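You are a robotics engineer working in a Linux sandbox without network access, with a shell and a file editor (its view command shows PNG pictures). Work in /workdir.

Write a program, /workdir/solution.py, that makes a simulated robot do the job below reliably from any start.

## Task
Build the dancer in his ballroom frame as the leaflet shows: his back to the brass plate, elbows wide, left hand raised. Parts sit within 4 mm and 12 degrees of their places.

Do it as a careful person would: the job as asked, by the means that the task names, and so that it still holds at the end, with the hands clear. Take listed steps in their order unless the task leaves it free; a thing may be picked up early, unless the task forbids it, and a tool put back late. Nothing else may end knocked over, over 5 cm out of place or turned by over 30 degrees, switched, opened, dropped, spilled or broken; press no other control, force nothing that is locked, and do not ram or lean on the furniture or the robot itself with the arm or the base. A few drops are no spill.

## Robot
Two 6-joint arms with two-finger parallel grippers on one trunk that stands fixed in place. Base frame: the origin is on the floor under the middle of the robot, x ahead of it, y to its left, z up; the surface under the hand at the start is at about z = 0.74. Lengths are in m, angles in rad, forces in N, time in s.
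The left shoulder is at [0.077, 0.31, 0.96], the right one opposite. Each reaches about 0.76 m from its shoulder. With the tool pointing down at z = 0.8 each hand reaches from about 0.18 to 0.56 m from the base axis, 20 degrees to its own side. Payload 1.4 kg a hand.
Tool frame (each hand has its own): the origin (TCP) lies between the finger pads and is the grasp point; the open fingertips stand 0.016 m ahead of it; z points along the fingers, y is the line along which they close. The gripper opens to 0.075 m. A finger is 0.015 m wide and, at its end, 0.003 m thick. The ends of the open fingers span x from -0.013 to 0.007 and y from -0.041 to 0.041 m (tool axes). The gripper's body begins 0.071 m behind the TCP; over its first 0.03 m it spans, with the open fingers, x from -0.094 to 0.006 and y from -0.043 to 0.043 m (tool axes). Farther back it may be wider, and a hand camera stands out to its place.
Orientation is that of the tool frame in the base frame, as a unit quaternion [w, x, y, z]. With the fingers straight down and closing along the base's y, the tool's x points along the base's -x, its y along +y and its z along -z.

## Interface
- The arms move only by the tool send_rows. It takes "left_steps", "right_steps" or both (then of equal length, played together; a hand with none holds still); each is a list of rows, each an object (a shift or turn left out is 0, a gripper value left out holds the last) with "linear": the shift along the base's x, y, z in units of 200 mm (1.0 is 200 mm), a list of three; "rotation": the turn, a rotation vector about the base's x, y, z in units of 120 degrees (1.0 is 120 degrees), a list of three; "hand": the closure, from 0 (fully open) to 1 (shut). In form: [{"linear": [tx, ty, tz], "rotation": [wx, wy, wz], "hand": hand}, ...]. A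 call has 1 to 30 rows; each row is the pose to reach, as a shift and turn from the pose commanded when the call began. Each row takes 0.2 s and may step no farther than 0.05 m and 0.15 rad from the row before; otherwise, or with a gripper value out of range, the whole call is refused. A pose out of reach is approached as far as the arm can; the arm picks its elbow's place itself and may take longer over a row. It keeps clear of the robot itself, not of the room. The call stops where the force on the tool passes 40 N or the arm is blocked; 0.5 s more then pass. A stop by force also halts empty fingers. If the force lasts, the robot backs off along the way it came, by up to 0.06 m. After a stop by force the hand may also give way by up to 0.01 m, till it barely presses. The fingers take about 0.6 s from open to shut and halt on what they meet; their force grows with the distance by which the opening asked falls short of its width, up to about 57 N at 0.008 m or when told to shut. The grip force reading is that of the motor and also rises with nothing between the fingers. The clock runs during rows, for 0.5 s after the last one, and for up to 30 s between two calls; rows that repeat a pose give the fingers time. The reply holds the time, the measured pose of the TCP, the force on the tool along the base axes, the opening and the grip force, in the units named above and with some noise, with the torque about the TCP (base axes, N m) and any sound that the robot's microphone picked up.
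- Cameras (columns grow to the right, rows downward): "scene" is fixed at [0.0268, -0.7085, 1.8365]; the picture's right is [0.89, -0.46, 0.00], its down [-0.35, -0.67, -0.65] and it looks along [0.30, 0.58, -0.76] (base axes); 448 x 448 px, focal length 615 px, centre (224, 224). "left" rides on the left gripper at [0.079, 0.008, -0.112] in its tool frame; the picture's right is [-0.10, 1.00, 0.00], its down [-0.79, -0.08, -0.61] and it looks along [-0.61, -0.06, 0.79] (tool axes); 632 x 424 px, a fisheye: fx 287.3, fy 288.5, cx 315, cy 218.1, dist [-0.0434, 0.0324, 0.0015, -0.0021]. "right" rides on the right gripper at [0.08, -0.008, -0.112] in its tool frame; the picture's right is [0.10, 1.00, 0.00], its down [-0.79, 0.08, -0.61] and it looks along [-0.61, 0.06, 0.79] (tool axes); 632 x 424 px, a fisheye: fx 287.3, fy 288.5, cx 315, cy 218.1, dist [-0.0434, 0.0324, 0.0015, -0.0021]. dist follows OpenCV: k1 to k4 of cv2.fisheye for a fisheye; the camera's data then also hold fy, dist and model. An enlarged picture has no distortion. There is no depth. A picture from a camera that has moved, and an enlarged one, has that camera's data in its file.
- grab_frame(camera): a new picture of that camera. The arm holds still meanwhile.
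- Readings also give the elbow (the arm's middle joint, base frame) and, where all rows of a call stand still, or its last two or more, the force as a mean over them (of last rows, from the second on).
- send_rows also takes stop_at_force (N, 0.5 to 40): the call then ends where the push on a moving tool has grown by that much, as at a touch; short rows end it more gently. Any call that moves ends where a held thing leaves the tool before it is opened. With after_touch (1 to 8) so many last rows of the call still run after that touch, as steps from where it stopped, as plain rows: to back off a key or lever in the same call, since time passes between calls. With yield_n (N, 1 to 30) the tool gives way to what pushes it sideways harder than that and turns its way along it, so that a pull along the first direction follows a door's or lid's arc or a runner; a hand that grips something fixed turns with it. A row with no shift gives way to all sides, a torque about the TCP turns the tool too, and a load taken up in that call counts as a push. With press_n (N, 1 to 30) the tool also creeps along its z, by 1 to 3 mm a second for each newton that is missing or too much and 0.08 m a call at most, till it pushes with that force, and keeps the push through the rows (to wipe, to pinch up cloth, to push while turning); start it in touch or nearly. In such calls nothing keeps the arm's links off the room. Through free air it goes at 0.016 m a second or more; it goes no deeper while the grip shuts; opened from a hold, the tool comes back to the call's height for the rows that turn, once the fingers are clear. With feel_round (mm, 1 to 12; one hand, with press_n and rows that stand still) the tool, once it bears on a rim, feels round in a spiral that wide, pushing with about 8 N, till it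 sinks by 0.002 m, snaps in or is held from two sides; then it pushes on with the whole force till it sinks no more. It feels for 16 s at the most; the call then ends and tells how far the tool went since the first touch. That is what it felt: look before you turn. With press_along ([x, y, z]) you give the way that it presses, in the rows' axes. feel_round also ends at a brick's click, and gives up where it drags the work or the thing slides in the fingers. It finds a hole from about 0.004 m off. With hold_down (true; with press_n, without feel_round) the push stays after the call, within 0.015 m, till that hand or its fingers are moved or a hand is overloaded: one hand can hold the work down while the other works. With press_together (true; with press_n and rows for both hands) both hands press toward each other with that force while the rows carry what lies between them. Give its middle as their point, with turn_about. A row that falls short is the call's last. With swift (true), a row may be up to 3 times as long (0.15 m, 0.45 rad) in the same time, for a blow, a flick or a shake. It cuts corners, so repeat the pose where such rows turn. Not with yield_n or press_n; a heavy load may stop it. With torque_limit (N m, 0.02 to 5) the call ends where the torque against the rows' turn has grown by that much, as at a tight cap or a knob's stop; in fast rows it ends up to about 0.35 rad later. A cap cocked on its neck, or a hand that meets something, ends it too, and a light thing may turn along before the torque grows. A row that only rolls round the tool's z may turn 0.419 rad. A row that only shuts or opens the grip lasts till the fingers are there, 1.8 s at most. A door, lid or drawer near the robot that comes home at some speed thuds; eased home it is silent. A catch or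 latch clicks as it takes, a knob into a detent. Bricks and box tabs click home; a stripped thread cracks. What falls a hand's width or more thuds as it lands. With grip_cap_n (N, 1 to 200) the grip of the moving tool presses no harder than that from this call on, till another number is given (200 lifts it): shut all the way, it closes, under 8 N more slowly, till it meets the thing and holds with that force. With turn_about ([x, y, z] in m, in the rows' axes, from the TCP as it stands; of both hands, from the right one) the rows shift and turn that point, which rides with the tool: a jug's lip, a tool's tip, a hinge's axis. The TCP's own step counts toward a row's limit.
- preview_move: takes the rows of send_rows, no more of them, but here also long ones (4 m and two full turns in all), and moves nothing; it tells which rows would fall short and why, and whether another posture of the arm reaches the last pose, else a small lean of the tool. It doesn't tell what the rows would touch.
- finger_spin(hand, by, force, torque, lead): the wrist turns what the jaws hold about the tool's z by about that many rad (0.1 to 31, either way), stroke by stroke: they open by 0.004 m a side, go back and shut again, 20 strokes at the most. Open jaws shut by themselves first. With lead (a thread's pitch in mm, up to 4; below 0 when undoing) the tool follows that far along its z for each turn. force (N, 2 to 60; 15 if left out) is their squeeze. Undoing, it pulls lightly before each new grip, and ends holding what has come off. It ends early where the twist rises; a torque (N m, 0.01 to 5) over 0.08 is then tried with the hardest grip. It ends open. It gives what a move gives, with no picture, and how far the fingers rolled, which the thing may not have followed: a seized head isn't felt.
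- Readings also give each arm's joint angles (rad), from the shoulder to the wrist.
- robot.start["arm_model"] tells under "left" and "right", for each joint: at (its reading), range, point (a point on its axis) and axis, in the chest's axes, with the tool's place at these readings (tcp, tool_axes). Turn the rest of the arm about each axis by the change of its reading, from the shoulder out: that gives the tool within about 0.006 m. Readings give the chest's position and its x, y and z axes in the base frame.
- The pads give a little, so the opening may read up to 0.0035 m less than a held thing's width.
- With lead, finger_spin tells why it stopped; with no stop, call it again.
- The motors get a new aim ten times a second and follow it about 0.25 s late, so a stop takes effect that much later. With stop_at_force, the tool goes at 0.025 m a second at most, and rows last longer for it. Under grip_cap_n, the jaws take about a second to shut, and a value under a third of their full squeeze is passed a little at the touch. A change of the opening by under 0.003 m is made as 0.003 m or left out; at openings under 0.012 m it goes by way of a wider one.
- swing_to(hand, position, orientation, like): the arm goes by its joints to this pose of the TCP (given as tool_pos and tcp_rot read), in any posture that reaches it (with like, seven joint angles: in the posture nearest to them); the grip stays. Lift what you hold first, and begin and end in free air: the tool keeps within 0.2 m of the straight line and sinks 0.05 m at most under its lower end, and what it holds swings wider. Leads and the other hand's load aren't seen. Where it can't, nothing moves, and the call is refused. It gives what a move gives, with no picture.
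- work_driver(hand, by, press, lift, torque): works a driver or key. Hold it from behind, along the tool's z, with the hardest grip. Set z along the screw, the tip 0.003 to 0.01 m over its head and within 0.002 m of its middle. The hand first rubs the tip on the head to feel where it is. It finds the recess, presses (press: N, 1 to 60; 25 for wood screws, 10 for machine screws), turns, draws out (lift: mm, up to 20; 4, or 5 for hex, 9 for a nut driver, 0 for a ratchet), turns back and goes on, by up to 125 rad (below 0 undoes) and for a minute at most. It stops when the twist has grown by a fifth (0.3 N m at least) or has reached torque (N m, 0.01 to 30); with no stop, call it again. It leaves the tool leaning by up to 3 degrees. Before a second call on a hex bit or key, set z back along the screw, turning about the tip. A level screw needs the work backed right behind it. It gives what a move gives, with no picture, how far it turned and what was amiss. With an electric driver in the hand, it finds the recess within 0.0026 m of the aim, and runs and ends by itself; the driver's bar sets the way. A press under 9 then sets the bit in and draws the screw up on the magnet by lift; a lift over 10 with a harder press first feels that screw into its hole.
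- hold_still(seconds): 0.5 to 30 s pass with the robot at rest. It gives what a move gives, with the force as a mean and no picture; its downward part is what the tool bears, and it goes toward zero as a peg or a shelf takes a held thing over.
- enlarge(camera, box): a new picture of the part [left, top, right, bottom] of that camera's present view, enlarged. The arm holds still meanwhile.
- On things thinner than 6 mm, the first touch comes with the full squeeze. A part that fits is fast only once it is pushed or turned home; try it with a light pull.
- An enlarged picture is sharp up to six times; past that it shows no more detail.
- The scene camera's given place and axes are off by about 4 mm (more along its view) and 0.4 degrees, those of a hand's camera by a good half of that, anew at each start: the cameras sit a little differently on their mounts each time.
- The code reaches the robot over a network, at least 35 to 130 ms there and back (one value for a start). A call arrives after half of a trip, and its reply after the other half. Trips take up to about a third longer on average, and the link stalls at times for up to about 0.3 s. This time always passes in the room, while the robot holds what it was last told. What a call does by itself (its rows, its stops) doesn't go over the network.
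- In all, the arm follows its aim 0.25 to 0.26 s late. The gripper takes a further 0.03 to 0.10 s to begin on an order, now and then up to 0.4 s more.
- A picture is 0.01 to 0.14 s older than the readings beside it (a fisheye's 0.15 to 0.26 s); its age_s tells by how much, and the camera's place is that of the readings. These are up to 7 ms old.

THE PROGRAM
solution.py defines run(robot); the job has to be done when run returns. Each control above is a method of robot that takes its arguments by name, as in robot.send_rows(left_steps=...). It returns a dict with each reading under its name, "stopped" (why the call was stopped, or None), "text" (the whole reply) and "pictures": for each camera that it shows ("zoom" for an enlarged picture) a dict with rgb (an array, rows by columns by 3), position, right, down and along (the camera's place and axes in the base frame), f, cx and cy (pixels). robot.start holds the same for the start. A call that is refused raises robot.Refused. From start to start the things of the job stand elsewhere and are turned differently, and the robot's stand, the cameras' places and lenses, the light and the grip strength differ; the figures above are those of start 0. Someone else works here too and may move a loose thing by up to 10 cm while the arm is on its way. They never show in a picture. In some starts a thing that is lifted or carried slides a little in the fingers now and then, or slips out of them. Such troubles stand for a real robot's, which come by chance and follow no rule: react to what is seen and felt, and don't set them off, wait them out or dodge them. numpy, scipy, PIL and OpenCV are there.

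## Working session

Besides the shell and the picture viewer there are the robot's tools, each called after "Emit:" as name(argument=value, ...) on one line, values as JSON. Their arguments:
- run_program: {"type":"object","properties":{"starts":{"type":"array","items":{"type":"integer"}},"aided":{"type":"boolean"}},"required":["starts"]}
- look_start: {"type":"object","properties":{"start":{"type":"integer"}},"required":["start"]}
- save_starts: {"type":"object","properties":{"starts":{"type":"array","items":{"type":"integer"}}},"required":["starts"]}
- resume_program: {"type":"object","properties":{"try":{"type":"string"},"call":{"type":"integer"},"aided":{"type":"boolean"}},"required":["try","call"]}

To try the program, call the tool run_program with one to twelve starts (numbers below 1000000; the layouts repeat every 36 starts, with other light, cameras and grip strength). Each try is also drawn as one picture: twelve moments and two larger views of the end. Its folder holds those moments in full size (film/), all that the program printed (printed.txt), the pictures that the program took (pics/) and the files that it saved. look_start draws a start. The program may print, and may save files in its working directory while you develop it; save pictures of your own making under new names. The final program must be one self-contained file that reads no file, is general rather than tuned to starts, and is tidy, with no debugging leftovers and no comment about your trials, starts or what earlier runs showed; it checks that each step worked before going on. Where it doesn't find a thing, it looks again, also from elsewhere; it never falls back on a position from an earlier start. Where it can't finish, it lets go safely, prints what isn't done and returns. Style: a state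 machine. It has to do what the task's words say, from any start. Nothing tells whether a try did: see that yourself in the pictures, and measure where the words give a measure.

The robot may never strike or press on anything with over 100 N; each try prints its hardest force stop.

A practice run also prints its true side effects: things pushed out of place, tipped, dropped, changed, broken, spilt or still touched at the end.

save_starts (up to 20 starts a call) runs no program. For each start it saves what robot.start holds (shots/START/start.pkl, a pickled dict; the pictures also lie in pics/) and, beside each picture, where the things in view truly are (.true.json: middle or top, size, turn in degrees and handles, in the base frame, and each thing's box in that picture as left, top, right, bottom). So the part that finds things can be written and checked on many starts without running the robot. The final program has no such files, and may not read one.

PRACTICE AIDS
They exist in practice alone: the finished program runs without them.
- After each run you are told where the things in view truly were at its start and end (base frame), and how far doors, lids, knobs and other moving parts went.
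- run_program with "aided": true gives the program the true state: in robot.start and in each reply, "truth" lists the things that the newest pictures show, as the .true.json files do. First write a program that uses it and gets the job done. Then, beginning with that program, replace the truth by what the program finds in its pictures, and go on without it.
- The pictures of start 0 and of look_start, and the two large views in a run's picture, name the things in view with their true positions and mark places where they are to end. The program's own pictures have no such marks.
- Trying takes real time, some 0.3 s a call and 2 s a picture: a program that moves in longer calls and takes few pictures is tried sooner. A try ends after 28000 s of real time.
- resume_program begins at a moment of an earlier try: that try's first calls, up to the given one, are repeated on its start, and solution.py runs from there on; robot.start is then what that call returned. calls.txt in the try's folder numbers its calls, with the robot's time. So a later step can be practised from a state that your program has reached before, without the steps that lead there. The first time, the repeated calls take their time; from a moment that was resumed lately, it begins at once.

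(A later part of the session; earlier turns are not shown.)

```bash
cd /workdir/dev; cat c_vision.py d_parts.py
```

```text
from b_shape import *


# ---------------------------------------------------------------- pictures

def hidden(points, eye, things):
    """Which points the things (shape and pose) cover from the eye."""
    rays = unit(points - eye)
    covered = np.zeros(len(points), bool)
    for shape, T in things:
        to_middle = apply(T, shape.middle) - eye
        test = ~covered & (to_middle @ to_middle - (rays @ to_middle).clip(0) ** 2 < shape.radius ** 2)
        if test.any():
            back = inverse(T)
            covered[test] = shape.hides(apply(back, points[test]), apply(back, eye))
    return covered


class Picture:
    """One camera picture. Its chain of nodes gives the camera's pose in the room."""

    def __init__(self, data, chain=None):
        self.rgb = np.ascontiguousarray(data['rgb'])
        self.size = np.array(self.rgb.shape[1::-1])
        self.focal = np.array([data['f'], data.get('fy', data['f'])])
        self.centre = np.array([data['cx'], data['cy']]) - 0.5
        self.fisheye = np.array(data['dist']) if data.get('model') == 'fisheye' else None
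        axes = np.array([data['right'], data['down'], data['along']]).T
        self.read = pose(Rotation.from_matrix(axes).as_matrix(), data['position'])
        self.chain = chain or [Node(self.read)]
        self.blockers, self.grey = [], np.zeros(3, np.float32)
        self.open = self.bare = None
        self.axis = self.rays(self.size / 2)
        self.cone = np.arccos(self.rays(self.size * np.array([[0, 0], [0, 1], [1, 0], [1, 1]])) @ self.axis).max()

    @property
    def pose(self):
        return chained(self.chain)

    def freeze(self, anchor):
        """Keeps the camera and the hands where they are now, as seen from a node, whatever the robot does next."""
        back = inverse(anchor.pose)
        self.chain = anchor.chain + [Node(back @ self.pose), self.chain[-1]]
        self.blockers = [(shape, anchor.chain + [Node(back @ chained(chain))]) for shape, chain in self.blockers]
        return self

    def stretch(self, angle):
        k, sq = self.fisheye, angle ** 2
        return 1 + sq * (k[0] + sq * (k[1] + sq * (k[2] + sq * k[3])))

    def pixels(self, points):
        """Pixels of points given in the camera's axes."""
        flat, depth = points[..., :2], points[..., 2:]
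        if self.fisheye is None:
            return flat / np.maximum(depth, 1e-4) * self.focal + self.centre
        radius = np.linalg.norm(flat, axis=-1, keepdims=True) + 1e-9
        angle = np.minimum(np.arctan2(radius, depth), 1.5)
        return flat / radius * angle * self.stretch(angle) * self.focal + self.centre

    def rays(self, pixels):
        """Directions of pixels in the camera's axes."""
        flat = (pixels - self.centre) / self.focal
        radius = np.linalg.norm(flat, axis=-1, keepdims=True) + 1e-9
        angle = np.arctan(radius) if self.fisheye is None else radius / self.stretch(radius / self.stretch(radius))
        return np.concatenate([flat / radius * np.sin(angle), np.cos(angle)], -1)

    def project(self, points):
        return self.pixels(apply(inverse(self.pose), points))

    def contains(self, pixels, border=2):
        inside = ((pixels > border) & (pixels < self.size - 1 - border)).all(-1)
        if self.fisheye is not None:
            inside &= np.linalg.norm(pixels - self.centre, axis=-1) < 300
        return inside

    def may_show(self, shape, T):
        middle = apply(inverse(self.pose) @ T, shape.middle)
        distance = np.linalg.norm(middle)
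        return distance < shape.radius or np.arccos(middle @ self.axis / distance) < self.cone + np.arcsin(shape.radius / distance)

    def scale(self, points):
        """Pixels per metre at points given in the camera's axes."""
        return self.focal[0] / (points[..., 2].clip(0.02) if self.fisheye is None else np.linalg.norm(points, axis=-1))

    @functools.lru_cache(maxsize=6)
    def levels(self):
        """Log brightness and two log colour ratios, in full size and halved up to four times."""
        logs = np.log(cv2.GaussianBlur(self.rgb.astype(np.float32), (0, 0), 0.7) + 10)
        levels = [cv2.transform(logs, np.array([[1 / 3, 1 / 3, 1 / 3], [1, -1, 0], [0, -1, 1]], np.float32))]
        for _ in range(4):
            levels.append(cv2.pyrDown(levels[-1]))
        return levels

    def sample(self, pixels, level=0):
        places = (pixels.reshape(pixels.shape[0], -1, 2) / 2 ** level).astype(np.float32)
        values = cv2.remap(self.levels()[level], places, None, cv2.INTER_LINEAR, borderMode=cv2.BORDER_REPLICATE)
        return values.reshape(pixels.shape[:-1] + (3,)) - self.grey

    def hidden(self, points, things=(), but=None):
        """Which points are covered by the things or by the hands, but for the one shape that ends in this node."""
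        hands = [(shape, chained(chain)) for shape, chain in self.blockers if chain[-1] is not but]
        return hidden(points, self.pose[:3, 3], list(things) + hands)

    def explain(self, things, height):
        """Notes which pixels are left open by the hands and by the things, and gives where they meet a level."""
        camera = self.pose
        column, row = np.meshgrid(*[np.arange(1.5, n, 4) for n in self.size])
        rays = self.rays(np.stack([column, row], -1)) @ camera[:3, :3].T
        points = camera[:3, 3] + rays * ((height - camera[2, 3]) / rays[..., 2:].clip(max=-0.05))
        covered = self.hidden(points.reshape(-1, 3), things).reshape(row.shape)
        self.open = ndimage.binary_erosion((rays[..., 2] < -0.05) & ~covered, border_value=1)
        return points

    def open_at(self, pixels):
        column, row = np.moveaxis((pixels.clip(0, self.size - 5) / 4).astype(int), -1, 0)
        return self.contains(pixels) & self.open[row, column]


# Each paint against the table's grey: log brightness and the two log colour ratios, then how widely they scatter.
PAINTS = np.array([[-0.1, 0, 0.04, 0.45, 0.09, 0.09], [-0.8, 0, 0.01, 0.5, 0.1, 0.1], [0.55, 0, 0, 0.4, 0.09, 0.09],
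                   [0.1, 0.2, -0.31, 0.6, 0.09, 0.12], [-0.15, 0.9, -0.08, 0.6, 0.25, 0.15], [-0.27, -0.34, -0.04, 0.4, 0.13, 0.12],
                   [-0.28, 0.3, -0.13, 0.45, 0.11, 0.1], [0, 0, 0, 1.5, 0.2, 0.25], [0.1, 0.2, -0.7, 0.6, 0.15, 0.25],
                   [0.5, 0.03, -0.05, 0.28, 0.1, 0.1], [0.1, -0.22, 0.22, 0.6, 0.15, 0.15]], np.float32)


def looks_like(values, colours, leeway=(1, 1, 1)):
    """How well sampled values match the paints, from 0 to 1."""
    paint = PAINTS[colours]
    away = ((values - paint[..., :3]) / (paint[..., 3:] * np.float32(leeway))) ** 2
    return 1 / (1 + (away.sum(-1) / 2) ** 2)


# ---------------------------------------------------------------- fitting shapes to pictures

class Node:
    """A pose. With a spread (m and rad, own axes, or a covariance) a fit may move it from where it is expected."""

    def __init__(self, T, spread=None):
        self.T = T.copy()
        self.expect(spread)

    def expect(self, spread, T=None):
        self.prior = (self.T if T is None else T).copy()
        self.weight = None
        if spread is not None:
            spread = np.asarray(spread, float)
            self.weight = np.linalg.inv(spread) if spread.ndim == 2 else np.diag(np.repeat(spread, 6 // len(spread)) ** -2.)
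        return self

    def offset(self):
        return twist(inverse(self.prior) @ self.T)


def twist(T):
    return np.concatenate([T[:3, 3], cv2.Rodrigues(T[:3, :3])[0][:, 0]])


def untwist(vector):
    return pose(turn(vector[3:]), vector[:3])


def chained(chain):
    T = chain[0].T
    for node in chain[1:]:
        T = T @ node.T
    return T


class Trace:
    """The edges that a picture shows near the contour of one shape."""
    STEPS = 14

    def __init__(self, picture, shape, chain, others, reach, count):
        self.picture, self.shape, self.chain = picture, shape, chain
        T = chained(chain)
        seen = inverse(picture.pose) @ T
        extent = min(shape.radius, np.linalg.norm(apply(seen, shape.middle)) * picture.cone * 0.8)
        self.spacing = max(0.6 * MM, 8 * extent / count)
        found = shape.contour(inverse(seen)[:3, 3], self.spacing)
        points = apply(seen, found['points'])
        keep = picture.contains(picture.pixels(points), 4) & (points[:, 2] > 0.02)
        if keep.any():
            clear = found['points'][keep] + found['across'][keep] * 0.5 * MM
            keep[keep] = ~picture.hidden(apply(T, clear), others, chain[-1])
        self.found = found = {name: values[keep] for name, values in found.items()}
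        self.count = int(keep.sum())
        if self.count:
            self.search(points[keep], found['along'] @ seen[:3, :3].T, found['across'] @ seen[:3, :3].T, reach)

    def search(self, points, along, across, reach):
        """Keeps the three best edges across each contour point, as planes through the camera."""
        picture, kinds = self.picture, self.found['kinds']
        scale = picture.scale(points)
        self.pixel = 1 / np.median(scale)
        self.step = step = max(reach / (self.STEPS - 3), 0.7 * self.pixel)
        level = int(np.clip(np.log2(step / self.pixel) + 0.3, 0, 4))
        base = picture.pixels(points)
        per_across = picture.pixels(points + across * step) - base
        per_along = picture.pixels(points + along * max(step, 1.5 * self.pixel)) - base
        places = base[:, None, None] + np.arange(-self.STEPS, self.STEPS + 1)[:, None, None] * per_across[:, None, None] \
            + np.arange(-2, 3)[:, None] * per_along[:, None, None] * 0.8
        samples = picture.sample(places, level)
        values = samples.mean(2)
        slope = (values[:, 2:] - values[:, :-2]) * [1, 1.3, 1.3]
        strength = np.linalg.norm(slope, axis=-1)
        left, middle, right = strength[:, :-2], strength[:, 1:-1], strength[:, 2:]
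        sharp = (middle - 0.6 * ndimage.minimum_filter1d(middle, 7, axis=1)).clip(0)
        floor = 0.02 + 1.5 * np.percentile(strength, 35)
        worth = sharp ** 2 / (sharp ** 2 + floor ** 2) * (1 + sharp.clip(max=1)) * (middle >= left) * (middle > right)
        inner = looks_like(values[:, :-4], self.found['colours'][:, None], (3, 1.5, 1.5))
        brighter = slope[:, 1:-1, 0] > 0
        worth *= np.where((kinds == HOLE)[:, None], 0.15 + 0.85 * brighter, 0.15 + 0.85 * inner)
        worth *= picture.contains(places[:, 2:-2, 2])
        best = np.argsort(-worth, 1)[:, :3]
        left, middle, right, self.worth = (np.take_along_axis(v, best, 1) for v in (left, middle, right, worth))
        fine = ((left - right) / np.minimum(2 * (left - 2 * middle + right), -1e-9)).clip(-0.5, 0.5)
        offsets = (best - self.STEPS + 2 + fine) * step
        self.planes = unit(cross(points[:, None] + across[:, None] * offsets[..., None], along[:, None]))
        self.planes *= np.sign(np.sum(self.planes * across[:, None], -1))[..., None]

    def match(self, width):
        """Contour points in the room, the normals of their edges' planes, their misses, and their weights."""
        camera = self.picture.pose
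        points = apply(chained(self.chain), self.found['points'])
        planes = self.planes @ camera[:3, :3].T
        misses = np.einsum('nkj,nj->nk', planes, points - camera[:3, 3])
        chance = self.worth * np.exp(-0.5 * (misses / width) ** 2)
        weights = chance / (chance.sum(1, keepdims=True) + 0.12)
        total = weights.sum(1) + 1e-9
        return points, np.einsum('nk,nkj->nj', weights, planes) / total[:, None], (weights * misses).sum(1) / total, total

    def support(self):
        """For each contour point, how surely an edge lies right on it."""
        if not self.count:
            return np.zeros(0)
        misses = np.einsum('nkj,nj->nk', self.planes, apply(inverse(self.picture.pose) @ chained(self.chain), self.found['points']))
        return (self.worth.clip(max=1) ** 1.5 * np.exp(-0.5 * (misses / (0.4 * MM + 0.6 * self.pixel)) ** 2)).max(1)


def ladder(reach, finest=1.3 * MM):
    """Search distances from coarse to fine."""
    return np.geomspace(reach, finest, max(int(np.log2(reach / finest) + 1.7), 2))


class Fit:
    """Moves the free nodes until the shapes' contours lie on the pictures' edges.

    views: for each picture, the things (shape, chain) to fit and the things that only hide them.
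    tied: further free nodes, and the inverse of their joint covariance.
    """

    def __init__(self, views, reaches, count=160, tied=((), np.zeros((0, 0)))):
        chains = [chain for picture, things, _ in views for chain in [picture.chain] + [c for _, c in things]]
        own = {id(node): node for chain in chains for node in chain if node.weight is not None}
        self.nodes = list(tied[0]) + list(own.values())
        self.slot = {id(node): slice(6 * k, 6 * k + 6) for k, node in enumerate(self.nodes)}
        self.H = self.weight = block_diag(tied[1], *[node.weight for node in own.values()])
        for reach in reaches:
            self.traces = []
            for picture, things, blockers in views:
                placed = [(shape, chained(chain)) for shape, chain in list(things) + list(blockers)]
                self.traces += [Trace(picture, shape, chain, placed[:k] + placed[k + 1:], reach, count)
                                for k, (shape, chain) in enumerate(things)]
            for share in (0.6, 0.45, 0.33, 0.25) if self.nodes else ():
                self.step(reach * share)

    def offsets(self):
        return np.concatenate([node.offset() for node in self.nodes])

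    def levers(self, trace, points, normals):
        """How each free node moves a trace's points along the normals, as seen from its camera."""
        rows = np.zeros((len(points), len(self.weight)))
        for sign, chain in ((1, trace.chain), (-1, trace.picture.chain)):
            T = np.eye(4)
            for node in chain:
                T = T @ node.T
                if id(node) in self.slot:
                    shift, arm = normals @ T[:3, :3], (points - T[:3, 3]) @ T[:3, :3]
                    rows[:, self.slot[id(node)]] += sign * np.hstack([shift, cross(arm, shift)])
        return rows

    def equations(self, width):
        H, g = self.weight.copy(), self.weight @ self.offsets()
        for trace in self.traces:
            if trace.count:
                spread = max(width, 0.8 * trace.step)
                points, normals, misses, weights = trace.match(spread)
                rows = self.levers(trace, points, normals)
                weights = weights * min(1, 30 / trace.count) / ((0.35 * MM) ** 2 + spread ** 2)
                H += rows.T @ (rows * weights[:, None])
                g += rows.T @ (weights * misses)
        return H, g

    def step(self, width):
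        self.H, g = self.equations(width)
        change = -np.linalg.solve(self.H, g)
        for node in self.nodes:
            node.T = node.T @ untwist(change[self.slot[id(node)]])

    def undo(self):
        for node in self.nodes:
            node.T = node.prior

    def covariance(self, node):
        s = self.slot[id(node)]
        return np.linalg.inv(self.H)[s, s]

    def support(self, node=None):
        """The share of the contour (of the thing that ends in this node) that lies on edges, and its point count."""
        found = [t.support() for t in self.traces if node is None or t.chain[-1] is node]
        found = np.concatenate(found) if found else []
        return (float(np.mean(found)) if len(found) else 0.0), len(found)
from c_vision import *


# ---------------------------------------------------------------- the kit (mm)
# A part's origin is the lower mouth of its hole, and z runs up the hole.

def disc(x, low):
    return lathe(WOOD, [(low, 8.55), (low + 2.2, 9.7), (low + 6.7, 9.7), (low + 8.9, 8.55)], (x, 0), count=20)


def bore(height, angle=0, half=3.05):
    return hole((0, 0), height, 1, angle, half), hole((0, 0), 0, -1, angle, half)


def scapula(side):
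    outline = rounded([(-21, 4.85), (-17.4, -27.3), (6.7, -2.3), (6.75, 4.85)], 3) * [side, 1]
    return Shape(Piece([ring(outline, y, axis=1) for y in (-26.3, -22.5)], RED),
                 block(RED, (-9.7, 9.7), (-22.5, 9.55), (0, 7.8)), *bore(7.8, 15 * side))


def bow_tie(side):
    outline = np.array([(0.5, 58.3), (7.8, 55.1), (7.8, 63.5), (0.5, 60.3)]) * [side, 1]
    return Piece([ring(outline, y, axis=1) for y in (13.3, 15.8)], BLACK)


SHAPES = {
    'shoe': Shape(
        loft(BLACK, [(0, 10.2, 25.6, 0, 12.85), (5, 10.5, 25.6, 0, 12.85), (9, 10.25, 25.1, 0, 12.7),
                     (14, 9, 14.1, 0, 2.15)], 2.6, count=28), *bore(14)),
    'shin': Shape(lathe(GREY, [(0, 7.9), (17, 9.05), (32, 10.3), (45, 10.4), (58, 9.05)], count=20), *bore(58)),
    'thigh': Shape(lathe(GREY, [(0, 9.65), (18, 11.9), (32, 12.75), (46, 13.45), (59, 12.6)], count=20), *bore(59)),
    'pelvis': Shape(
        loft(GREY, [(0, 28.3, 14.7), (6, 31, 18), (14, 31.2, 18.55), (22, 29.1, 18.1), (30, 24.55, 16.1)], 2.64, count=28),
        peg((0, 0), 30, 74, half=4), hole((-16.65, 0), 0, -1), hole((16.65, 0), 0, -1)),
    'waist ring': Shape(
        loft(WHITE, [(0, 23.9, 15.9), (1.5, 24.5, 16.55), (9.5, 24.5, 16.55), (11, 23.9, 15.9)], 2.35, count=28),
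        *bore(11, half=4.05)),
    'chest': Shape(
        loft(WHITE, [(0, 24.35, 16.3), (12, 30.65, 18.85), (26, 36.9, 20.5), (36, 40, 20), (42, 40.7, 18.05)], 2.7, count=28),
        loft(WHITE, [(42, 19.1, 17.6), (55, 19.1, 15.9), (63, 17.7, 13.35), (67.8, 11.4, 9.8)], 2.7),
        bow_tie(-1), bow_tie(1), block(BLACK, (-1, 1), (-21, -19), (17, 38)), peg((0, 0), 67.8, 93.8),
        peg((-30.7, 0), 42, 65.9, -15), peg((30.7, 0), 42, 65.9, 15), hole((0, 0), 0, -1, half=4.05)),
    'left scapula': scapula(-1),
    'right scapula': scapula(1),
    'upper arm': Shape(
        lathe(WHITE, [(0, 8.05), (4, 10.65), (9, 10.95), (14, 10.65), (18, 8.05)], count=20),
        loft(WHITE, [(6.3, 9, 8.9, 0, 9), (18, 10.75, 9, 0, 9), (27.8, 10.2, 9, 0, 9)], 2.75, axis=0, count=20),
        loft(WOOD, [(27.8, 9.5, 9, 0, 9), (44.85, 8, 8.9, 0, 9)], 2.75, axis=0, count=20),
        block(WOOD, (44.85, 48.5), (-5.9, 5.9), (1, 8.4)), disc(55.5, 0), peg((55.5, 0), 8.9, 17.3), *bore(18)),
    'raised forearm': Shape(
        loft(WOOD, [(0, 8.5, 8.5), (4, 9.6, 9.6), (16, 9.5, 9.5, 2.2, 0), (33, 8.7, 8.7, 6.4, 0),
                    (50, 7.05, 7.05, 11.4, 0)], count=20), peg((11.4, 0), 50, 58.9), hole((0, 0), 0, -1)),
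    'level forearm': Shape(
        disc(0, 0), block(WOOD, (7, 10.7), (-5.85, 5.85), (0.5, 8.4)),
        loft(WOOD, [(10.7, 7.8, 8.85), (20, 8.6, 8.85), (30, 8.15, 8.85), (36.9, 6.7, 8.85)], 2.9, axis=0, count=20),
        block(WOOD, (36.9, 40.4), (-5.85, 5.85), (-8.4, -0.5)), disc(47.45, -8.9), peg((47.45, 0), 0, 8.4), *bore(8.9)),
    'raised hand': Shape(
        loft(WOOD, [(0, 7.05, 7.05), (8, 7.1, 8.9), (17, 5.6, 10), (28, 4, 9.45), (37, 2.6, 5.35)], count=20),
        stick(WOOD, (0, -5.6, 11.3), (0, -14.4, 21), (3.2, 2.55)), hole((0, 0), 0, -1)),
    'level hand': Shape(
        disc(0, 0), block(WOOD, (7, 11.7), (-5.9, 5.9), (0.5, 8)),
        loft(WOOD, [(10.7, 5.2, 7.5, 0, 1.6), (19, 4.95, 9.9, 0, 1.6), (27, 4.4, 9.7, 0, 1.6), (34, 3.6, 8.7, 0, 1.6),
                    (39.9, 2.65, 5.2, 0, 1.6)], axis=0, count=16),
        stick(WOOD, (15.5, 0, 7), (25, 0, 13.6), (3.4, 2.7)), *bore(8.9)),
    'neck ring': Shape(lathe(WOOD, [(0, 8.5), (11.1, 7.6)], count=20), *bore(11.1)),
    'head': Shape(
        loft(WOOD, [(0, 7, 8, 0, 0.8), (6, 11.25, 13.2, 0, 0.8), (14, 14.2, 16.5), (22, 15.15, 17.5, 0, -0.6),
                    (27, 15.35, 17.65, 0, -0.6)], count=20),
        loft(BLACK, [(27, 15.4, 17.7), (32, 14.7, 16.85), (38.4, 11.05, 13.35), (41.4, 6.7, 8.25), (42.4, 2.5, 3)],
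             at=(0, -0.6), count=20),
        loft(BLACK, [(12.3, 10.6, 10.5), (20, 15, 13), (27, 15.5, 12.9)], at=(0, -5.3), count=20),
        stick(WOOD, (0, 17.4, 13), (0, 15, 21), (2.4, 1.5), 8), hole((0, 0), 0, -1)),
}

PLINTH = Shape(
    Piece([ring(square(80 - inset, 62.5 - inset), z)
           for z, inset in ((0, 1.8), (0.6, 0.5), (1.8, 0), (14.2, 0), (15.5, 0.5), (16, 1.8))], BROWN),
    *[peg((x, -7.5), 16, 164, tip=(1.25, 2.8)) for x in (-16.65, 16.65)],
    Mark(ring(square(50.5, 8.75), 16.8, (0, -49.25)), EZ, PRINT, BRASS))



# ---------------------------------------------------------------- the table (mm, from the point between its two mats)

def stands(side):
    """The wooden stands on a mat, on which the kit is packed."""
    pegs = [(29.6, 39.9, 8), (109.8, 84.9, 8), (109.8, 27.9, 8), (34.9, -54.7, 45.9)]
    pieces = [block(WOOD, (14.4, 43.3), sorted((-63.5 * side, -46.25 * side)), (8, 45.9))]
    if side > 0:
        pegs.append((-42.2, 54.9, 8))
    else:
        pegs.append((-125.2, 74.8, 21.3))
        pieces += [lathe(WOOD, [(8, 7.9), (21.3, 7.9)], (-125.2, -74.8), count=16),
                   block(WOOD, (-109.3, -97.3), (-80.8, -68.8), (8, 13.7))]
    return Shape(*pieces, *[peg((x, y * side), z, z + 7, half=2.65, colour=WOOD, tip=(1.3, 2)) for x, y, z in pegs])


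TABLE_HEIGHT, MAT_HEIGHT = 0.74, 8 * MM
TABLE_LOW, TABLE_HIGH = np.array([-0.195, -0.61]), np.array([0.604, 0.61])
MAT_HALF, MAT_OFFSET = np.array([0.1445, 0.1046]), 0.26
MAT = Shape(block(GREEN, (-144.5, 144.5), (-104.6, 104.6), (7.9, 8)))
STANDS = [stands(1), stands(-1)]
BASKET = Shape(block(BLUE, (183, 481), (396, 603), (0, 88)), block(WHITE, (220, 450), (420, 580), (88, 135)))
LEAFLET = Shape(Piece([ring([(0, 1), (2, 1), (155, 263), (153, 263)], y, axis=1) for y in (-211.7, 211.7)], PAPER),
                block(PAPER, (2, 190), (-211.7, 211.7), (0, 2), seen=False))


# ---------------------------------------------------------------- the robot (mm; the hand in tool axes)

def finger(side, tip):
    """One finger, measured from its pad."""
    sections = [(tip, -5.4, 6.4, -0.3, 2.4), (-12.6, -28, 6.6, 0.5, 6.8), (-38, -51.4, 6.4, 2.3, 17.6),
                (-51, -66, 6.5, 3, 22.8), (-63, -92, 7, 4.2, 23.2)]
    return Shape(*hollowed([[(back, side * inner, z), (front, side * inner, z), (front, side * outer, z),
                             (back, side * outer, z)] for z, back, front, inner, outer in sections], BLACK))


FINGERS = {side: finger(side, 13.4) for side in (1, -1)}
SOLID_FINGERS = {side: finger(side, 15) for side in (1, -1)}
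PALM = Shape(block(BLACK, (-94, 6), (-44, 44), (-90, -63)), lathe(BLACK, [(-195, 30), (-90, 30)], (-44, 0), count=12),
             block(BLACK, (-94, -66), (-17, 17), (-114, -90)),
             block(BLACK, (-20, 76), (-11, 11), (-132, -116)), block(BLACK, (72, 104), (-21, 21), (-138, -104)))
RAILS = Shape(block(BLACK, (-94, 7), (-62, 62), (-92, -62)))
HAND_ROOM = Shape(block(BLACK, (-60, 10), (-55, 55), (-63, 20)))
WIDEST = 0.075
BEAM = Shape(block(BLACK, (-80, 163), (-434, 434), (794, 860)), block(BLACK, (-75, -10), (-30, 30), (860, 1400)))
# Balls that cover an arm: link, centre in the link's axes, radius.
BALLS = [(0, (0, 0, -60), 50), (1, (0, 0, 0), 55), (1, (0, 0, 65), 45), (1, (0, 0, 130), 45), (1, (0, 0, 195), 48),
         (2, (0, 0, 0), 55), (2, (20, 0, 50), 50), (2, (80, 0, 60), 45), (2, (135, 0, 60), 42), (2, (190, 0, 60), 42),
         (3, (0, 0, 0), 45), (3, (74, 0, 65), 45), (3, (35, 0, 40), 40)]
```

```bash
cd /workdir/dev; cat e_belief.py f_space.py g_arm.py
```

```text
from d_parts import *


# ---------------------------------------------------------------- what the robot believes

class Estimate(Node):
    """A pose whose uncertainty the belief keeps, in the room or on a carrier (table, plinth or hand)."""
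    carrier = None

    @property
    def chain(self):
        return (self.carrier.chain if self.carrier else []) + [self]

    @property
    def pose(self):
        return chained(self.chain)

    def sensitivity(self):
        return np.eye(6)

    def correct(self, change):
        self.T = self.T @ untwist(change)


class Hand(Estimate):
    """Where a tool truly is. It differs from the reading by an offset and a sag in each joint, by a fixed twist,
    by a small twist that holds only near the present posture, and by a twist of the arm's base."""
    SPREAD = np.array([.012, .02, .02, .045, .045, .045] + [.05] * 5 + [.004] * 6 + [.001] * 3 + [.004] * 3
                      + [.007, .004, .004, .008, .02, .001])
    LOCAL = slice(17, 23)

    def __init__(self, side):
        super().__init__(np.eye(4))
        self.side, self.errors, self.q = side, np.zeros(len(self.SPREAD)), np.zeros(6)

    def loads(self, q):
        """The lever (m) with which the weight of the arm bends each joint."""
        frames = links(self.side, q)
        weight_at = (frames[6] @ [-0.04, 0, -0.12, 1])[..., :3]
        return np.stack([np.sum(cross(EZ, weight_at - frames[j][..., :3, 3]) * frames[j][..., :3, JOINT_AXES[j]], -1)
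                         for j in range(6)], -1)

    def bend(self, q):
        return self.errors[:6] + np.append(0, self.errors[6:11]) * self.loads(q)

    def tip(self):
        return untwist(self.errors[11:17] + self.errors[self.LOCAL])

    def stand(self):
        base = pose(position=BASE[self.side])
        return base @ untwist(self.errors[23:]) @ inverse(base)

    def true(self, q):
        return self.stand() @ forward(self.side, q + self.bend(q)) @ self.tip()

    def joints(self, T, rough=False):
        """The joint readings at which the tool truly has these poses."""
        q = solve_joints(self.side, inverse(self.stand()) @ T @ inverse(self.tip()))
        if rough:
            return q - self.bend(self.q)
        return q - self.bend(q - self.bend(q - self.bend(q)))

    def sensitivity(self):
        back = np.kron(np.eye(2), self.T[:3, :3].T)
        by_joint = back @ jacobian(self.side, self.q + self.bend(self.q), self.T[:3, 3])
        by_base = np.eye(6)
        by_base[:3, 3:] = cross(np.eye(3), self.T[:3, 3] - BASE[self.side]).T
        return np.hstack([by_joint, (by_joint * self.loads(self.q))[:, 1:], np.eye(6), np.eye(6), back @ by_base])

    def correct(self, change):
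        self.errors += change
        self.T = self.true(self.q)


class Thing(Estimate):
    """A rigid thing."""

    def __init__(self, kind, shape, T, carrier=None):
        super().__init__(T)
        self.kind, self.shape, self.carrier = kind, shape, carrier

    @property
    def middle(self):
        return apply(self.pose, self.shape.middle)

    def put(self, T, carrier):
        """Sets the thing's pose in the room, and lets it ride on a carrier from now on."""
        self.T, self.carrier = inverse(carrier.pose) @ T, carrier

    def scatter(self, shift, lift, tilt, yaw, up=EZ):
        """The covariance, in own axes, of a play about the thing's middle: across and along a direction in the room."""
        back = self.pose[:3, :3].T @ frame(up, [0.8, 0.5, 0.33])
        carry = np.block([[back, cross(np.eye(3), self.shape.middle) @ back], [np.zeros((3, 3)), back]])
        return carry * np.square([shift, shift, lift, tilt, tilt, yaw]) @ carry.T


class Belief:
    """A Kalman filter over both hands, both camera mounts and all things."""

    def __init__(self):
        self.slots, self.P = {}, np.zeros((0, 0))

    def restart(self, estimate, covariance):
        """Makes an estimate independent of all others."""
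        if estimate not in self.slots:
            self.slots[estimate] = slice(len(self.P), len(self.P) + len(covariance))
            self.P = block_diag(self.P, covariance)
        s = self.slots[estimate]
        self.P[s] = self.P[:, s] = 0
        self.P[s, s] = covariance

    def loosen(self, estimate, covariance):
        s = self.slots[estimate]
        self.P[s, s] += covariance

    def forget(self, estimate):
        s = self.slots.pop(estimate)
        size = s.stop - s.start
        self.P = np.delete(np.delete(self.P, s, 0), s, 1)
        self.slots = {e: t if t.start < s.start else slice(t.start - size, t.stop - size) for e, t in self.slots.items()}

    def moved(self, hand, q):
        """Takes a new joint reading; the farther the arm went, the less of its local error stays."""
        way = np.abs(q - hand.q).max()
        keep = np.exp(-way / 1.2 - min(20 * way, 0.08))
        s = np.arange(len(self.P))[self.slots[hand]][Hand.LOCAL]
        self.P[s] *= keep
        self.P[:, s] *= keep
        self.P[s, s] += (1 - keep ** 2) * Hand.SPREAD[Hand.LOCAL] ** 2
        hand.errors[Hand.LOCAL] *= keep
        hand.q = q
        hand.T = hand.true(q)

    def relate(self, views):
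        """The estimates that the views depend on, and how their poses follow the filter's state."""
        chains = [chain for picture, things, _ in views for chain in [picture.chain] + [c for _, c in things]]
        nodes = list(dict.fromkeys(node for chain in chains for node in chain if node in self.slots))
        A = np.zeros((6 * len(nodes), len(self.P)))
        for k, node in enumerate(nodes):
            A[6 * k:6 * k + 6, self.slots[node]] = node.sensitivity()
            node.expect(None)
        return nodes, A

    def propose(self, views, reach, count=160, nudges=()):
        """Fits the views. The fit has to be accepted or undone before anything else is done."""
        nodes, A = self.relate(views)
        weight = np.linalg.inv(A @ self.P @ A.T + np.eye(len(A)) * 1e-10)
        for node, T in nudges:
            node.T = T
        fit = Fit(views, ladder(reach), count, (nodes, weight))
        fit.A = A
        return fit

    def accept(self, fit):
        n = len(fit.A)
        gain = self.P @ fit.A.T @ fit.weight[:n, :n]
        change = gain @ fit.offsets()[:n]
        self.P -= gain @ (np.linalg.inv(fit.weight[:n, :n]) - np.linalg.inv(fit.H)[:n, :n]) @ gain.T
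        self.P = (self.P + self.P.T) / 2
        fit.undo()
        for estimate, s in self.slots.items():
            estimate.correct(change[s])
from e_belief import *


# ---------------------------------------------------------------- free space

FAR = 25 * MM
BALL_LINKS = np.array([ball[0] for ball in BALLS])
BALL_CENTRES = np.array([[*np.multiply(ball[1], MM), 1] for ball in BALLS])
BALL_RADII = np.array([ball[2] for ball in BALLS]) * MM
BALL_SHAPES = [Shape(lathe(BLACK, [(-r, r * 0.4), (-r * 0.5, r * 0.9), (r * 0.5, r * 0.9), (r, r * 0.4)], count=8))
               for r in BALL_RADII / MM]


def ball_centres(side, q):
    frames = np.stack(links(side, q), -3)
    return np.einsum('...kij,kj->...ki', frames[..., BALL_LINKS, :3, :], BALL_CENTRES)


def jaw(side, opening):
    """The pose of a finger in its tool's axes."""
    return pose(position=np.multiply.outer(side * np.asarray(opening) / 2, EY))


def hand_outline(tool, opening):
    """The shapes of a hand, with their poses."""
    return [(FINGERS[side], tool @ jaw(side, opening)) for side in (1, -1)] + [(PALM, tool)]


class Space:
    """The table top and a set of obstacles (shape and pose), and how far a hand keeps from them."""

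    def __init__(self, obstacles, mats=None, balls=None):
        self.mats, self.balls = mats, balls
        self.bundles = np.concatenate([apply(T, shape.cloud()) for shape, T in obstacles]).astype(np.float32)
        self.centres = (self.bundles.min(1) + self.bundles.max(1)) / 2
        self.radii = np.linalg.norm(self.bundles - self.centres[:, None], axis=-1).max(1)
        self.tree = None

    def off_mats(self, points):
        """How far points lie beside the nearer mat (negative over it)."""
        return np.minimum(*[(np.abs((points[..., :2] - T[:2, 3]) @ T[:2, :2]) - MAT_HALF).max(-1) for T in self.mats])

    def ground(self, points, border=2 * MM):
        """The height of the table or mat under points."""
        return TABLE_HEIGHT + MAT_HEIGHT * (self.off_mats(points) < border)

    def above(self, shape, poses):
        """How high a shape keeps above the table and the mats."""
        points = apply(poses, shape.hull)
        return (points[..., 2] - self.ground(points)).min(-1)

    def apart(self, shape, poses, limit=FAR):
        """The distance between a shape, in each of its poses, and the obstacles."""
        out = np.full(len(poses), limit)
        for first in range(0, len(poses), 100):
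            back = inverse(poses[first:first + 100]).astype(np.float32)
            outside = (np.abs(apply(back, self.centres) - shape.middle) - shape.half).max(-1)
            which, bundle = np.nonzero(outside < self.radii + limit)
            if len(which):
                local = self.bundles[bundle] @ back[which, :3, :3].transpose(0, 2, 1) + back[which, None, :3, 3]
                np.minimum.at(out, first + which, shape.distance(local).min(1))
        return out

    def clear(self, shape, poses, limit=FAR):
        apart = self.apart(shape, poses, limit)
        return apart if self.mats is None else np.minimum(apart, self.above(shape, poses))

    def hand_clear(self, tools, opening, limit=FAR):
        """The clearance of a hand. Its body has to keep farther off than its fingers, which may come close to the table."""
        jaws = [(SOLID_FINGERS[side], tools @ jaw(side, opening)) for side in (1, -1)]
        out = np.full(len(tools), limit)
        if self.mats is not None:
            out = np.min([out, self.above(PALM, tools) - 4 * MM] + [3 * self.above(*finger) + 2 * MM for finger in jaws], 0)
        for shape, poses, margin in [(*finger, 0) for finger in jaws] + [(PALM, tools, 4 * MM)]:
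            k = out > -5 * MM
            out[k] = np.minimum(out[k], self.apart(shape, poses[k], limit + margin) - margin)
        return out

    def arm_clear(self, side, tools, others=None):
        """The clearance of the arm's links from the room, and of links and hand from the balls of the other arm."""
        others = self.balls if others is None else others
        self.tree = self.tree or cKDTree(self.bundles.reshape(-1, 3)[::2])
        balls = ball_centres(side, solve_joints(side, tools))
        centres, radii = balls[:, 3:], BALL_RADII[3:]
        apart = np.minimum(self.tree.query(centres, distance_upper_bound=0.1)[0], centres[..., 2] - TABLE_HEIGHT - MAT_HEIGHT)
        out = (apart - radii).min(1) - 8 * MM
        if others is not None:
            links_apart = np.linalg.norm(centres[:, :, None] - others, axis=-1) - radii[:, None] - BALL_RADII
            local = apply(inverse(tools), others)
            hand_apart = np.minimum(PALM.depth(local), HAND_ROOM.depth(local)) - BALL_RADII
            out = np.minimum(out, np.minimum(links_apart.min((1, 2)), hand_apart.min(1)) - 15 * MM)
        own = apply(inverse(tools), balls[:, :5])
        return np.minimum(out, (np.minimum(PALM.depth(own), HAND_ROOM.depth(own)) - BALL_RADII[:5]).min(1))
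from f_space import *


# ---------------------------------------------------------------- one arm

class Setback(Exception):
    """A step didn't work. The job then looks again and plans anew."""


def tool_reading(reply, side):
    w, x, y, z = reply[side + '_tcp_rot']
    return pose(Rotation.from_quat([x, y, z, w]).as_matrix(), reply[side + '_tool_pos'])


class Arm:
    """Moves one arm, and keeps its readings, its camera and what it holds."""
    ROCKING, FADE = np.array([6, 16, -14.5, 10, -8.5, 7]) * 1e-3, [1, 1, 0.95, 0.85, 0.7, 0.5, 0]

    def __init__(self, robot, side, belief):
        self.robot, self.side, self.belief = robot, side, belief
        self.hand, self.mount = Hand(side), Estimate(np.eye(4))
        belief.restart(self.hand, np.diag(Hand.SPREAD ** 2))
        belief.restart(self.mount, np.diag(np.repeat([2 * MM, 0.004], 3) ** 2))
        self.fingers = [Thing('finger', FINGERS[s], np.eye(4), self.hand) for s in (1, -1)]
        self.held, self.shaken, self.sag = None, False, np.zeros(6)
        self.note(robot.start)
        self.aim = self.read
        self.grey = np.array([4.8, 0.04, -0.04], np.float32)    # the table's colour in this camera
        self.lens = Picture(robot.start['pictures'][side])
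        self.camera = inverse(self.read) @ self.lens.read

    @property
    def tool(self):
        return self.hand.T

    def outline(self, tool):
        """The shapes, with their poses, that cover the arm and its hand in a tool pose."""
        centres = ball_centres(self.side, solve_joints(self.side, tool))
        return hand_outline(tool, self.opening) + [(RAILS, tool)] + list(zip(BALL_SHAPES, pose(position=centres)))

    def note(self, reply):
        self.opening = reply[self.side + '_opening']
        for s, finger in zip((1, -1), self.fingers):
            finger.T = jaw(s, self.opening)
        self.read = tool_reading(reply, self.side)
        self.belief.moved(self.hand, solve_joints(self.side, self.read))

    def send(self, aims, opening=None, **options):
        """Plays commanded poses, one a row."""
        for part in np.split(aims, range(30, len(aims), 30)):
            turns = turn_vector(part[:, :3, :3] @ self.aim[:3, :3].T) / (120 * DEG)
            shifts = (part[:, :3, 3] - self.aim[:3, 3]) / 0.2
            grip = {} if opening is None else {'hand': float(np.clip(1 - opening / WIDEST, 0, 1))}
            rows = [dict(linear=shift.tolist(), rotation=rotation.tolist(), **grip) for shift, rotation in zip(shifts, turns)]
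            try:
                reply = self.robot.send_rows(**{self.side + '_steps': rows}, **options)
            except self.robot.Refused as refusal:
                raise Setback(f'the {self.side} arm refused a move: {refusal}')
            self.note(reply)
            self.aim, self.shaken = part[-1], True
            if reply['stopped'] or gap(self.aim, self.read)[0] > 0.03:
                self.aim = self.read
                raise Setback(f'the {self.side} arm stopped short: {reply["stopped"]}')

    def rows_to(self, start, end, pace):
        """Poses along a straight line of the joints, which begins and ends gently."""
        fine = forward(self.side, np.linspace(start, end, 30))
        shifts, turns = gap(fine[1:], fine[:-1])
        rows = np.append(0, np.cumsum(np.maximum(shifts / 0.045, turns / 0.14) / pace + 1e-9))
        count = int(rows[-1]) + (3 if rows[-1] > 0.8 else 1)
        k = np.arange(count) + 0.5
        steps = np.minimum(np.minimum(k, count - k) / 2, 1)
        share = np.interp(np.cumsum(steps) / steps.sum() * rows[-1], rows, np.linspace(0, 1, 30))
        return forward(self.side, start + share[:, None] * (end - start))

    def follow(self, route, pace=1.0, opening=None):
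        """Goes through joint readings."""
        route = [solve_joints(self.side, self.aim)] + list(route)
        self.send(np.concatenate([self.rows_to(a, b, pace) for a, b in zip(route, route[1:])]), opening)

    def glide(self, goal, pace=6 * MM, free=True):
        """Goes straight to a true pose, at a pace per row. The joints are rocked meanwhile by about what their friction
        takes, so that they follow closely and give way softly. In free air, what is left of the way tells their sag."""
        shift, angle = gap(self.tool, goal)
        count = int(max(shift, 0.12 * angle) / pace) + 1
        rows = np.arange(count + len(self.FADE))
        path = self.hand.joints(between(self.tool, goal, np.minimum((rows + 1) / count, 1)))
        rocking = np.append(np.ones(count), self.FADE) * (-1) ** rows[::-1] * (rows % 30 < 29)
        self.send(forward(self.side, path + self.sag + rocking[:, None] * self.ROCKING))
        if free:
            self.sag = np.clip(self.sag + 0.4 * (path[-1] - self.hand.q).clip(-0.005, 0.005), -0.008, 0.008)

    def grip(self, opening, **options):
        self.send(self.aim[None], opening, **options)

    def picture(self, data):
        picture = Picture(data)
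        picture.chain = [self.hand, Node(self.camera), self.mount, Node(np.eye(4), [0.4 * MM, 0.002])]
        picture.blockers = [(finger.shape, finger.chain) for finger in self.fingers] + [(RAILS, [self.hand])]
        picture.grey = self.grey
        return picture

    def faces(self, point):
        seen = apply(inverse(self.tool @ self.camera), point)
        return bool(seen[2] > 0.6 * np.linalg.norm(seen) and self.lens.contains(self.lens.pixels(seen), 25))

    def settle(self):
        """Waits till the camera, whose pictures come late, has been at rest."""
        if self.shaken:
            self.note(self.robot.hold_still(seconds=0.5))
        self.shaken = False

    def frame(self):
        self.settle()
        return self.picture(self.robot.grab_frame(camera=self.side)['pictures'][self.side])

    def zoom(self, point, width):
        """An enlarged picture that spans the width around a point of the room."""
        seen = apply(inverse(self.tool @ self.camera @ self.mount.T), point)
        rim = seen + ring(oval(width / 2, width / 2), 0) @ frame(seen, EX).T
        wanted = rim[:, :2] / rim[:, 2:].clip(0.2 * np.linalg.norm(seen))
        middle = self.lens.pixels(np.append((wanted.min(0) + wanted.max(0)) / 2, 1))
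        for half in range(30, 200, 2):
            corners = np.clip(middle + square(half), 0, self.lens.size).astype(int)
            rays = self.lens.rays(corners)
            if np.ptp(rays[:, :2] / rays[:, 2:], axis=0).max() > np.ptp(wanted, axis=0).max() and np.ptp(corners, axis=0).min() > 30:
                break
        self.settle()
        reply = self.robot.enlarge(camera=self.side, box=corners[2].tolist() + corners[0].tolist())
        return self.picture(reply['pictures']['zoom'])
```

```bash
cd /workdir/dev; cat h_room.py
```

```text
from g_arm import *


# ---------------------------------------------------------------- the room: looking and getting about

def sphere(count):
    k = np.arange(count) + 0.5
    z, around = 1 - 2 * k / count, k * np.pi * (3 - 5 ** 0.5)
    return np.stack([np.sqrt(1 - z * z) * np.cos(around), np.sqrt(1 - z * z) * np.sin(around), z], 1)


# How well a pose is known: across and along the upright (for a grip, the line of the fingers), in tilt and about it.
PLAY, GRIP_PLAY, SEAT_PLAY = (1.5 * MM, 1.5 * MM, 0.05, 0.05), (2 * MM, 0.7 * MM, 0.04, 0.08), (0.5 * MM, 1 * MM, 0.02, 0.04)
OPEN = 17 * MM    # the clearance that quick moves need
REST = {'left': np.array([0.7, -0.45, 0.2, 1.2, 0, 0]), 'right': np.array([-0.7, -0.45, 0.2, 1.2, 0, 0])}


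class Room:
    """Both arms and everything that they know of."""

    def __init__(self, robot):
        self.robot, self.belief, self.random = robot, Belief(), np.random.default_rng(0)
        self.arms = [Arm(robot, side, self.belief) for side in ('left', 'right')]
        self.table = Estimate(pose(position=(0.4, 0.13, TABLE_HEIGHT)))
        self.belief.restart(self.table, np.diag(np.square([0.1, 0.1, 1e-4, 2e-4, 2e-4, 0.01])))
        self.mats = [self.add('mat', MAT, shifted(self.table.T, side * MAT_OFFSET * EY), (6 * MM, 1e-4, 2e-4, 0.025), self.table)
                     for side in (1, -1)]
        self.stands = [Thing('stands', shape, np.eye(4), mat) for shape, mat in zip(STANDS, self.mats)]
        self.basket = Thing('basket', BASKET, np.eye(4), self.table)
        self.beam = Thing('beam', BEAM, np.eye(4))
        self.leaflet = self.plinth = None
        self.parts, self.unknown = [], []

    def other(self, arm):
        return self.arms[arm is self.arms[0]]

    def holder(self, part):
        return next((arm for arm in self.arms if arm.held is part), None)

    @property
    def things(self):
        found = [thing for thing in (self.leaflet, self.plinth) if thing]
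        return self.mats + self.stands + [self.basket, self.beam] + found + self.parts

    @property
    def loose(self):
        return [part for part in self.parts if part.carrier is not self.plinth]

    def remove(self, part):
        self.parts.remove(part)
        self.belief.forget(part)

    def mat_near(self, point):
        return self.mats[int(point[1] < self.table.T[1, 3])]

    def add(self, kind, shape, T, play, carrier=None):
        carrier = carrier or self.mat_near(T[:3, 3])
        thing = Thing(kind, shape, inverse(carrier.pose) @ T, carrier)
        self.belief.restart(thing, thing.scatter(*play))
        return thing

    def assume(self, part, T, carrier):
        """Takes a part to be in about this pose, whatever was known before."""
        part.put(T, carrier)
        held = isinstance(carrier, Hand)
        self.belief.restart(part, part.scatter(*GRIP_PLAY, carrier.T[:3, 1]) if held else part.scatter(*PLAY))

    # ------------------------------------------------------------ looking

    def snap(self, arm, point=None, width=None):
        """A whole picture, or an enlarged one around a point."""
        picture, other = arm.frame() if point is None else arm.zoom(point, width), self.other(arm)
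        picture.blockers += [(finger.shape, finger.chain) for finger in other.fingers]
        picture.blockers += [(shape, [Node(T)]) for shape, T in other.outline(other.tool)[2:] if picture.may_show(shape, T)]
        return picture

    def views(self, pictures, things):
        """For each picture, those of the things that it may show, and what else may hide them."""
        views = []
        for picture in pictures:
            near = [thing for thing in dict.fromkeys(self.things + things) if picture.may_show(thing.shape, thing.pose)]
            views.append((picture, [(t.shape, t.chain) for t in near if t in things],
                          [(t.shape, t.chain) for t in near if t not in things and t.kind != 'mat']))
        return views

    def observe(self, pictures, things, reach, count=160, least=0.25):
        """Fits things to pictures and learns from those whose contours are there. Gives each one's support,
        or None where too little of it is in view."""
        verdict = dict.fromkeys(things)
        while things:
            fit = self.belief.propose(self.views(pictures, things), reach, count)
            for thing in things:
                share, points = fit.support(thing)
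                verdict[thing] = share if points >= 12 else None
            absent = [thing for thing in things if verdict[thing] is not None and verdict[thing] < least]
            if not absent:
                self.belief.accept(fit)
                break
            fit.undo()
            things = [thing for thing in things if thing not in absent]
        return verdict

    def track(self, thing, pictures):
        """Learns from a loose thing in pictures, and follows it if it has shifted a little. False if it is gone."""
        for shift in (0, 0.01):
            self.belief.loosen(thing, thing.scatter(shift, 0, 0, 10 * shift))
            share = self.observe(pictures, [thing], 5 * MM + 2 * shift, least=0.45)[thing]
            if share is None or share >= 0.45:
                return True
        return False

    def replace(self, old, kind, shape, T):
        """Puts a large thing at a new pose, if there is one."""
        if T is None:
            return old
        if old is None:
            return self.add(kind, shape, T, (4 * MM, 0.2 * MM, 0.001, 0.03), self.table)
        old.put(T, self.table)
        self.belief.restart(old, old.scatter(4 * MM, 0.2 * MM, 0.001, 0.03))
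        return old

    def keep(self, picture, arm):
        """Fixes a picture to the table as it is now, for use after the arm has gone on."""
        if self.plinth:
            picture.blockers.append((PLINTH, self.plinth.chain))
        return picture.freeze(self.mats[self.arms.index(arm)])

    # ------------------------------------------------------------ getting about

    def space(self, arm=None, without=(), extra=()):
        """What an arm has to keep clear of; without an arm, the room alone."""
        hands = [a.hand for a in self.arms if arm is None or a is arm]
        obstacles = [(t.shape, t.pose) for t in self.things + self.unknown if t not in without and t.carrier not in hands]
        mats = [mat.pose for mat in self.mats]
        if arm is None:
            return Space(obstacles + list(extra), mats)
        other = self.other(arm)
        obstacles += hand_outline(other.tool, other.opening)
        return Space(obstacles + list(extra), mats, ball_centres(other.side, solve_joints(other.side, other.tool)))

    def clearance(self, arm, space, tools):
        """How far the arm, as it is now and with what it holds, would keep from everything."""
        out = np.minimum(space.hand_clear(tools, arm.opening), space.arm_clear(arm.side, tools))
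        return out if arm.held is None else np.minimum(out, space.clear(arm.held.shape, tools @ arm.held.T))

    def way_out(self, arm, tool, space):
        """The pose in the open that is safest to reach in a straight line from a tool pose, or the one nearest to that."""
        start = self.clearance(arm, space, tool[None])[0]
        best = 100 * max(OPEN - start, 0), tool
        ways = np.concatenate([[EZ, -tool[:3, 2]], sphere(50)[:35]])
        costs, least = np.zeros(len(ways)), min(slack(arm.hand.joints(tool)), 0.04) - 0.01
        for distance in np.arange(5, 180, 5) * MM:
            if not len(ways) or costs.min() >= best[0]:
                break
            tools = pose(tool[:3, :3], tool[:3, 3] + ways * distance)
            clear = self.clearance(arm, space, tools)
            costs += 5 * MM * (1 + 3 * np.exp(-(clear - min(start, 0)) / (3 * MM)))
            costs[(clear < min(start, 4 * MM) - 1.2 * MM) | (slack(arm.hand.joints(tools, rough=True)) < least)] = np.inf
            total = costs + 100 * (OPEN - clear).clip(0)
            if total.min() < best[0]:
                best = total.min(), tools[total.argmin()]
            ways, costs = ways[costs < best[0]], costs[costs < best[0]]
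        return best[1]

    def route(self, arm, goal, space):
        """Stops (joint readings) on a free way to a tool pose, or None."""
        ends, rest = np.stack([arm.tool, goal]), REST[arm.side]
        lifts = np.array([0.03, 0.06, 0.1, 0.16, 0.24])[:, None]
        near = [pose(T[:3, :3], T[:3, 3] + lifts * way) for T in ends
                for way in (EZ, -T[:3, 2], unit(BASE[arm.side] + 0.3 * EZ - T[:3, 3]))]
        q = arm.hand.joints(np.concatenate([ends] + near))
        mixed = q[0] + self.random.random((60, 1)) * (q[1] - q[0])
        mixed[:, 1:4] += self.random.random((60, 1)) * (rest[1:4] - mixed[:, 1:4])
        q = np.concatenate([q, mixed + self.random.normal(size=(60, 6)) * 0.18, [rest]])
        tools = arm.hand.true(q)
        clear = self.clearance(arm, space, tools)
        keep = (slack(q) > 0.03) & (clear > min(clear[:2].min() + 4 * MM, 22 * MM))
        keep[:2] = True
        q, tools = q[keep], tools[keep]
        shifts, turns = gap(tools[:, None], tools)
        costs = np.maximum(np.maximum(shifts / 0.045, turns / 0.14), np.abs(q[:, None] - q).max(-1) / 0.14) + 3
        checked = set()
        for _ in range(400):
            before = dijkstra(costs, indices=0, return_predecessors=True)[1]
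            if before[1] < 0:
                return None
            path = [1]
            while path[0]:
                path.insert(0, before[path[0]])
            for a, b in zip(path, path[1:]):
                if (a, b) not in checked:
                    on_way = arm.hand.true(np.linspace(q[a], q[b], int(costs[a, b] * 4)))
                    shift, angle = gap(on_way[:, None], ends)
                    needed = np.minimum((clear[:2] - 4 * MM + 0.1 * (shift + 0.05 * angle)).min(1), 18 * MM)
                    if (self.clearance(arm, space, on_way) < needed).any():
                        costs[a, b] = costs[b, a] = 0
                        break
                    checked.add((a, b))
            else:
                return q[path[1:]]
        return None

    def withdraw(self, arm):
        """Takes a hand into the open."""
        tool = self.way_out(arm, arm.tool, self.space(arm))
        if gap(tool, arm.tool)[0] > 1 * MM:
            arm.glide(tool, 8 * MM)

    def travel(self, arm, goal, make_way=True):
        """Takes an arm to a tool pose, or to the open before it; the other arm makes way where it has to."""
        self.withdraw(arm)
        for attempt in range(3):
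            space = self.space(arm)
            blocked = self.clearance(arm, space, goal[None]) < np.minimum(self.clearance(arm, self.space(), goal[None]), OPEN) - 2 * MM
            stops = None if make_way and blocked[0] and not attempt else self.route(arm, self.way_out(arm, goal, space), space)
            if stops is not None:
                return arm.follow(stops, 1.0 if arm.held is None else 0.8)
            if make_way:
                self.park(self.other(arm))
        raise Setback(f'no free way for the {arm.side} arm')

    def park(self, arm):
        if np.abs(arm.hand.q - REST[arm.side]).max() > 0.1:
            self.travel(arm, arm.hand.true(REST[arm.side]), make_way=False)

    def viewpoints(self, arm, points, distance, dislike, space, covers):
        """Tool poses, best first, from which the arm's camera sees the points past the covers.
        dislike: the cost of each direction from the points to the camera."""
        count, target = 6000, points.mean(0)
        ways = sphere(count * 2)[:int(count * 1.15)][self.random.permutation(int(count * 1.15))[:count]]
        far, roll = self.random.uniform(0.9, 1.9, count), self.random.uniform(0, 2 * np.pi, count)
        up, aside = self.random.uniform(12, 30, count) * DEG, self.random.uniform(-20, 20, count) * DEG
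        axes = frame(-ways, [0.3, 0.9, 0.1]) @ about(2, roll) @ about(1, aside) @ about(0, -up)
        tools = pose(axes, target + ways * (distance * far)[:, None]) @ inverse(arm.camera)
        q = arm.hand.joints(tools, rough=True)
        cost = dislike(ways) + 1.5 * np.abs(far - 1) + 0.3 * np.abs(q - arm.hand.q).max(1) + np.abs(up - 18 * DEG) + 0.5 * np.abs(aside)
        cost[(slack(q) < 0.06) | (tools[:, 2, 3] < TABLE_HEIGHT + 0.035)] = np.inf
        order = np.argsort(cost)[:min(400, np.isfinite(cost).sum())]
        found = []
        for batch in np.array_split(order, 8):
            for k in batch[self.clearance(arm, space, tools[batch]) > OPEN + 2 * MM] if len(batch) else ():
                eye = (tools[k] @ arm.camera)[:3, 3]
                own = [(finger.shape, tools[k] @ finger.T) for finger in arm.fingers]
                found.append((cost[k] + 4 * hidden(points, eye, covers + own).mean(), k))
                if len(found) >= 25:
                    break
            if len(found) >= 25:
                break
        return [(cost, tools[k]) for cost, k in sorted(found)[:4]]

    def visit(self, arm, points, distance, dislike, work=(), subject=None):
        """Takes an arm's camera to where it sees the points; tells whether there was such a place.
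        work: tool poses that the other arm is about to take; the view is meant for the first."""
        self.withdraw(arm)
        other = self.other(arm)
        covers = [(t.shape, t.pose) for t in self.things if t.kind != 'mat' and t.carrier is not arm.hand and t is not subject]
        covers += other.outline(work[0] if len(work) else other.tool)
        later = self.space(arm, extra=[item for tool in work for item in other.outline(tool)])
        space = self.space(arm) if len(work) else later
        for _, tool in self.viewpoints(arm, points, distance, dislike, later, covers):
            stops = self.route(arm, tool, space)
            if stops is not None:
                arm.follow(stops)
                return True
        return False
```

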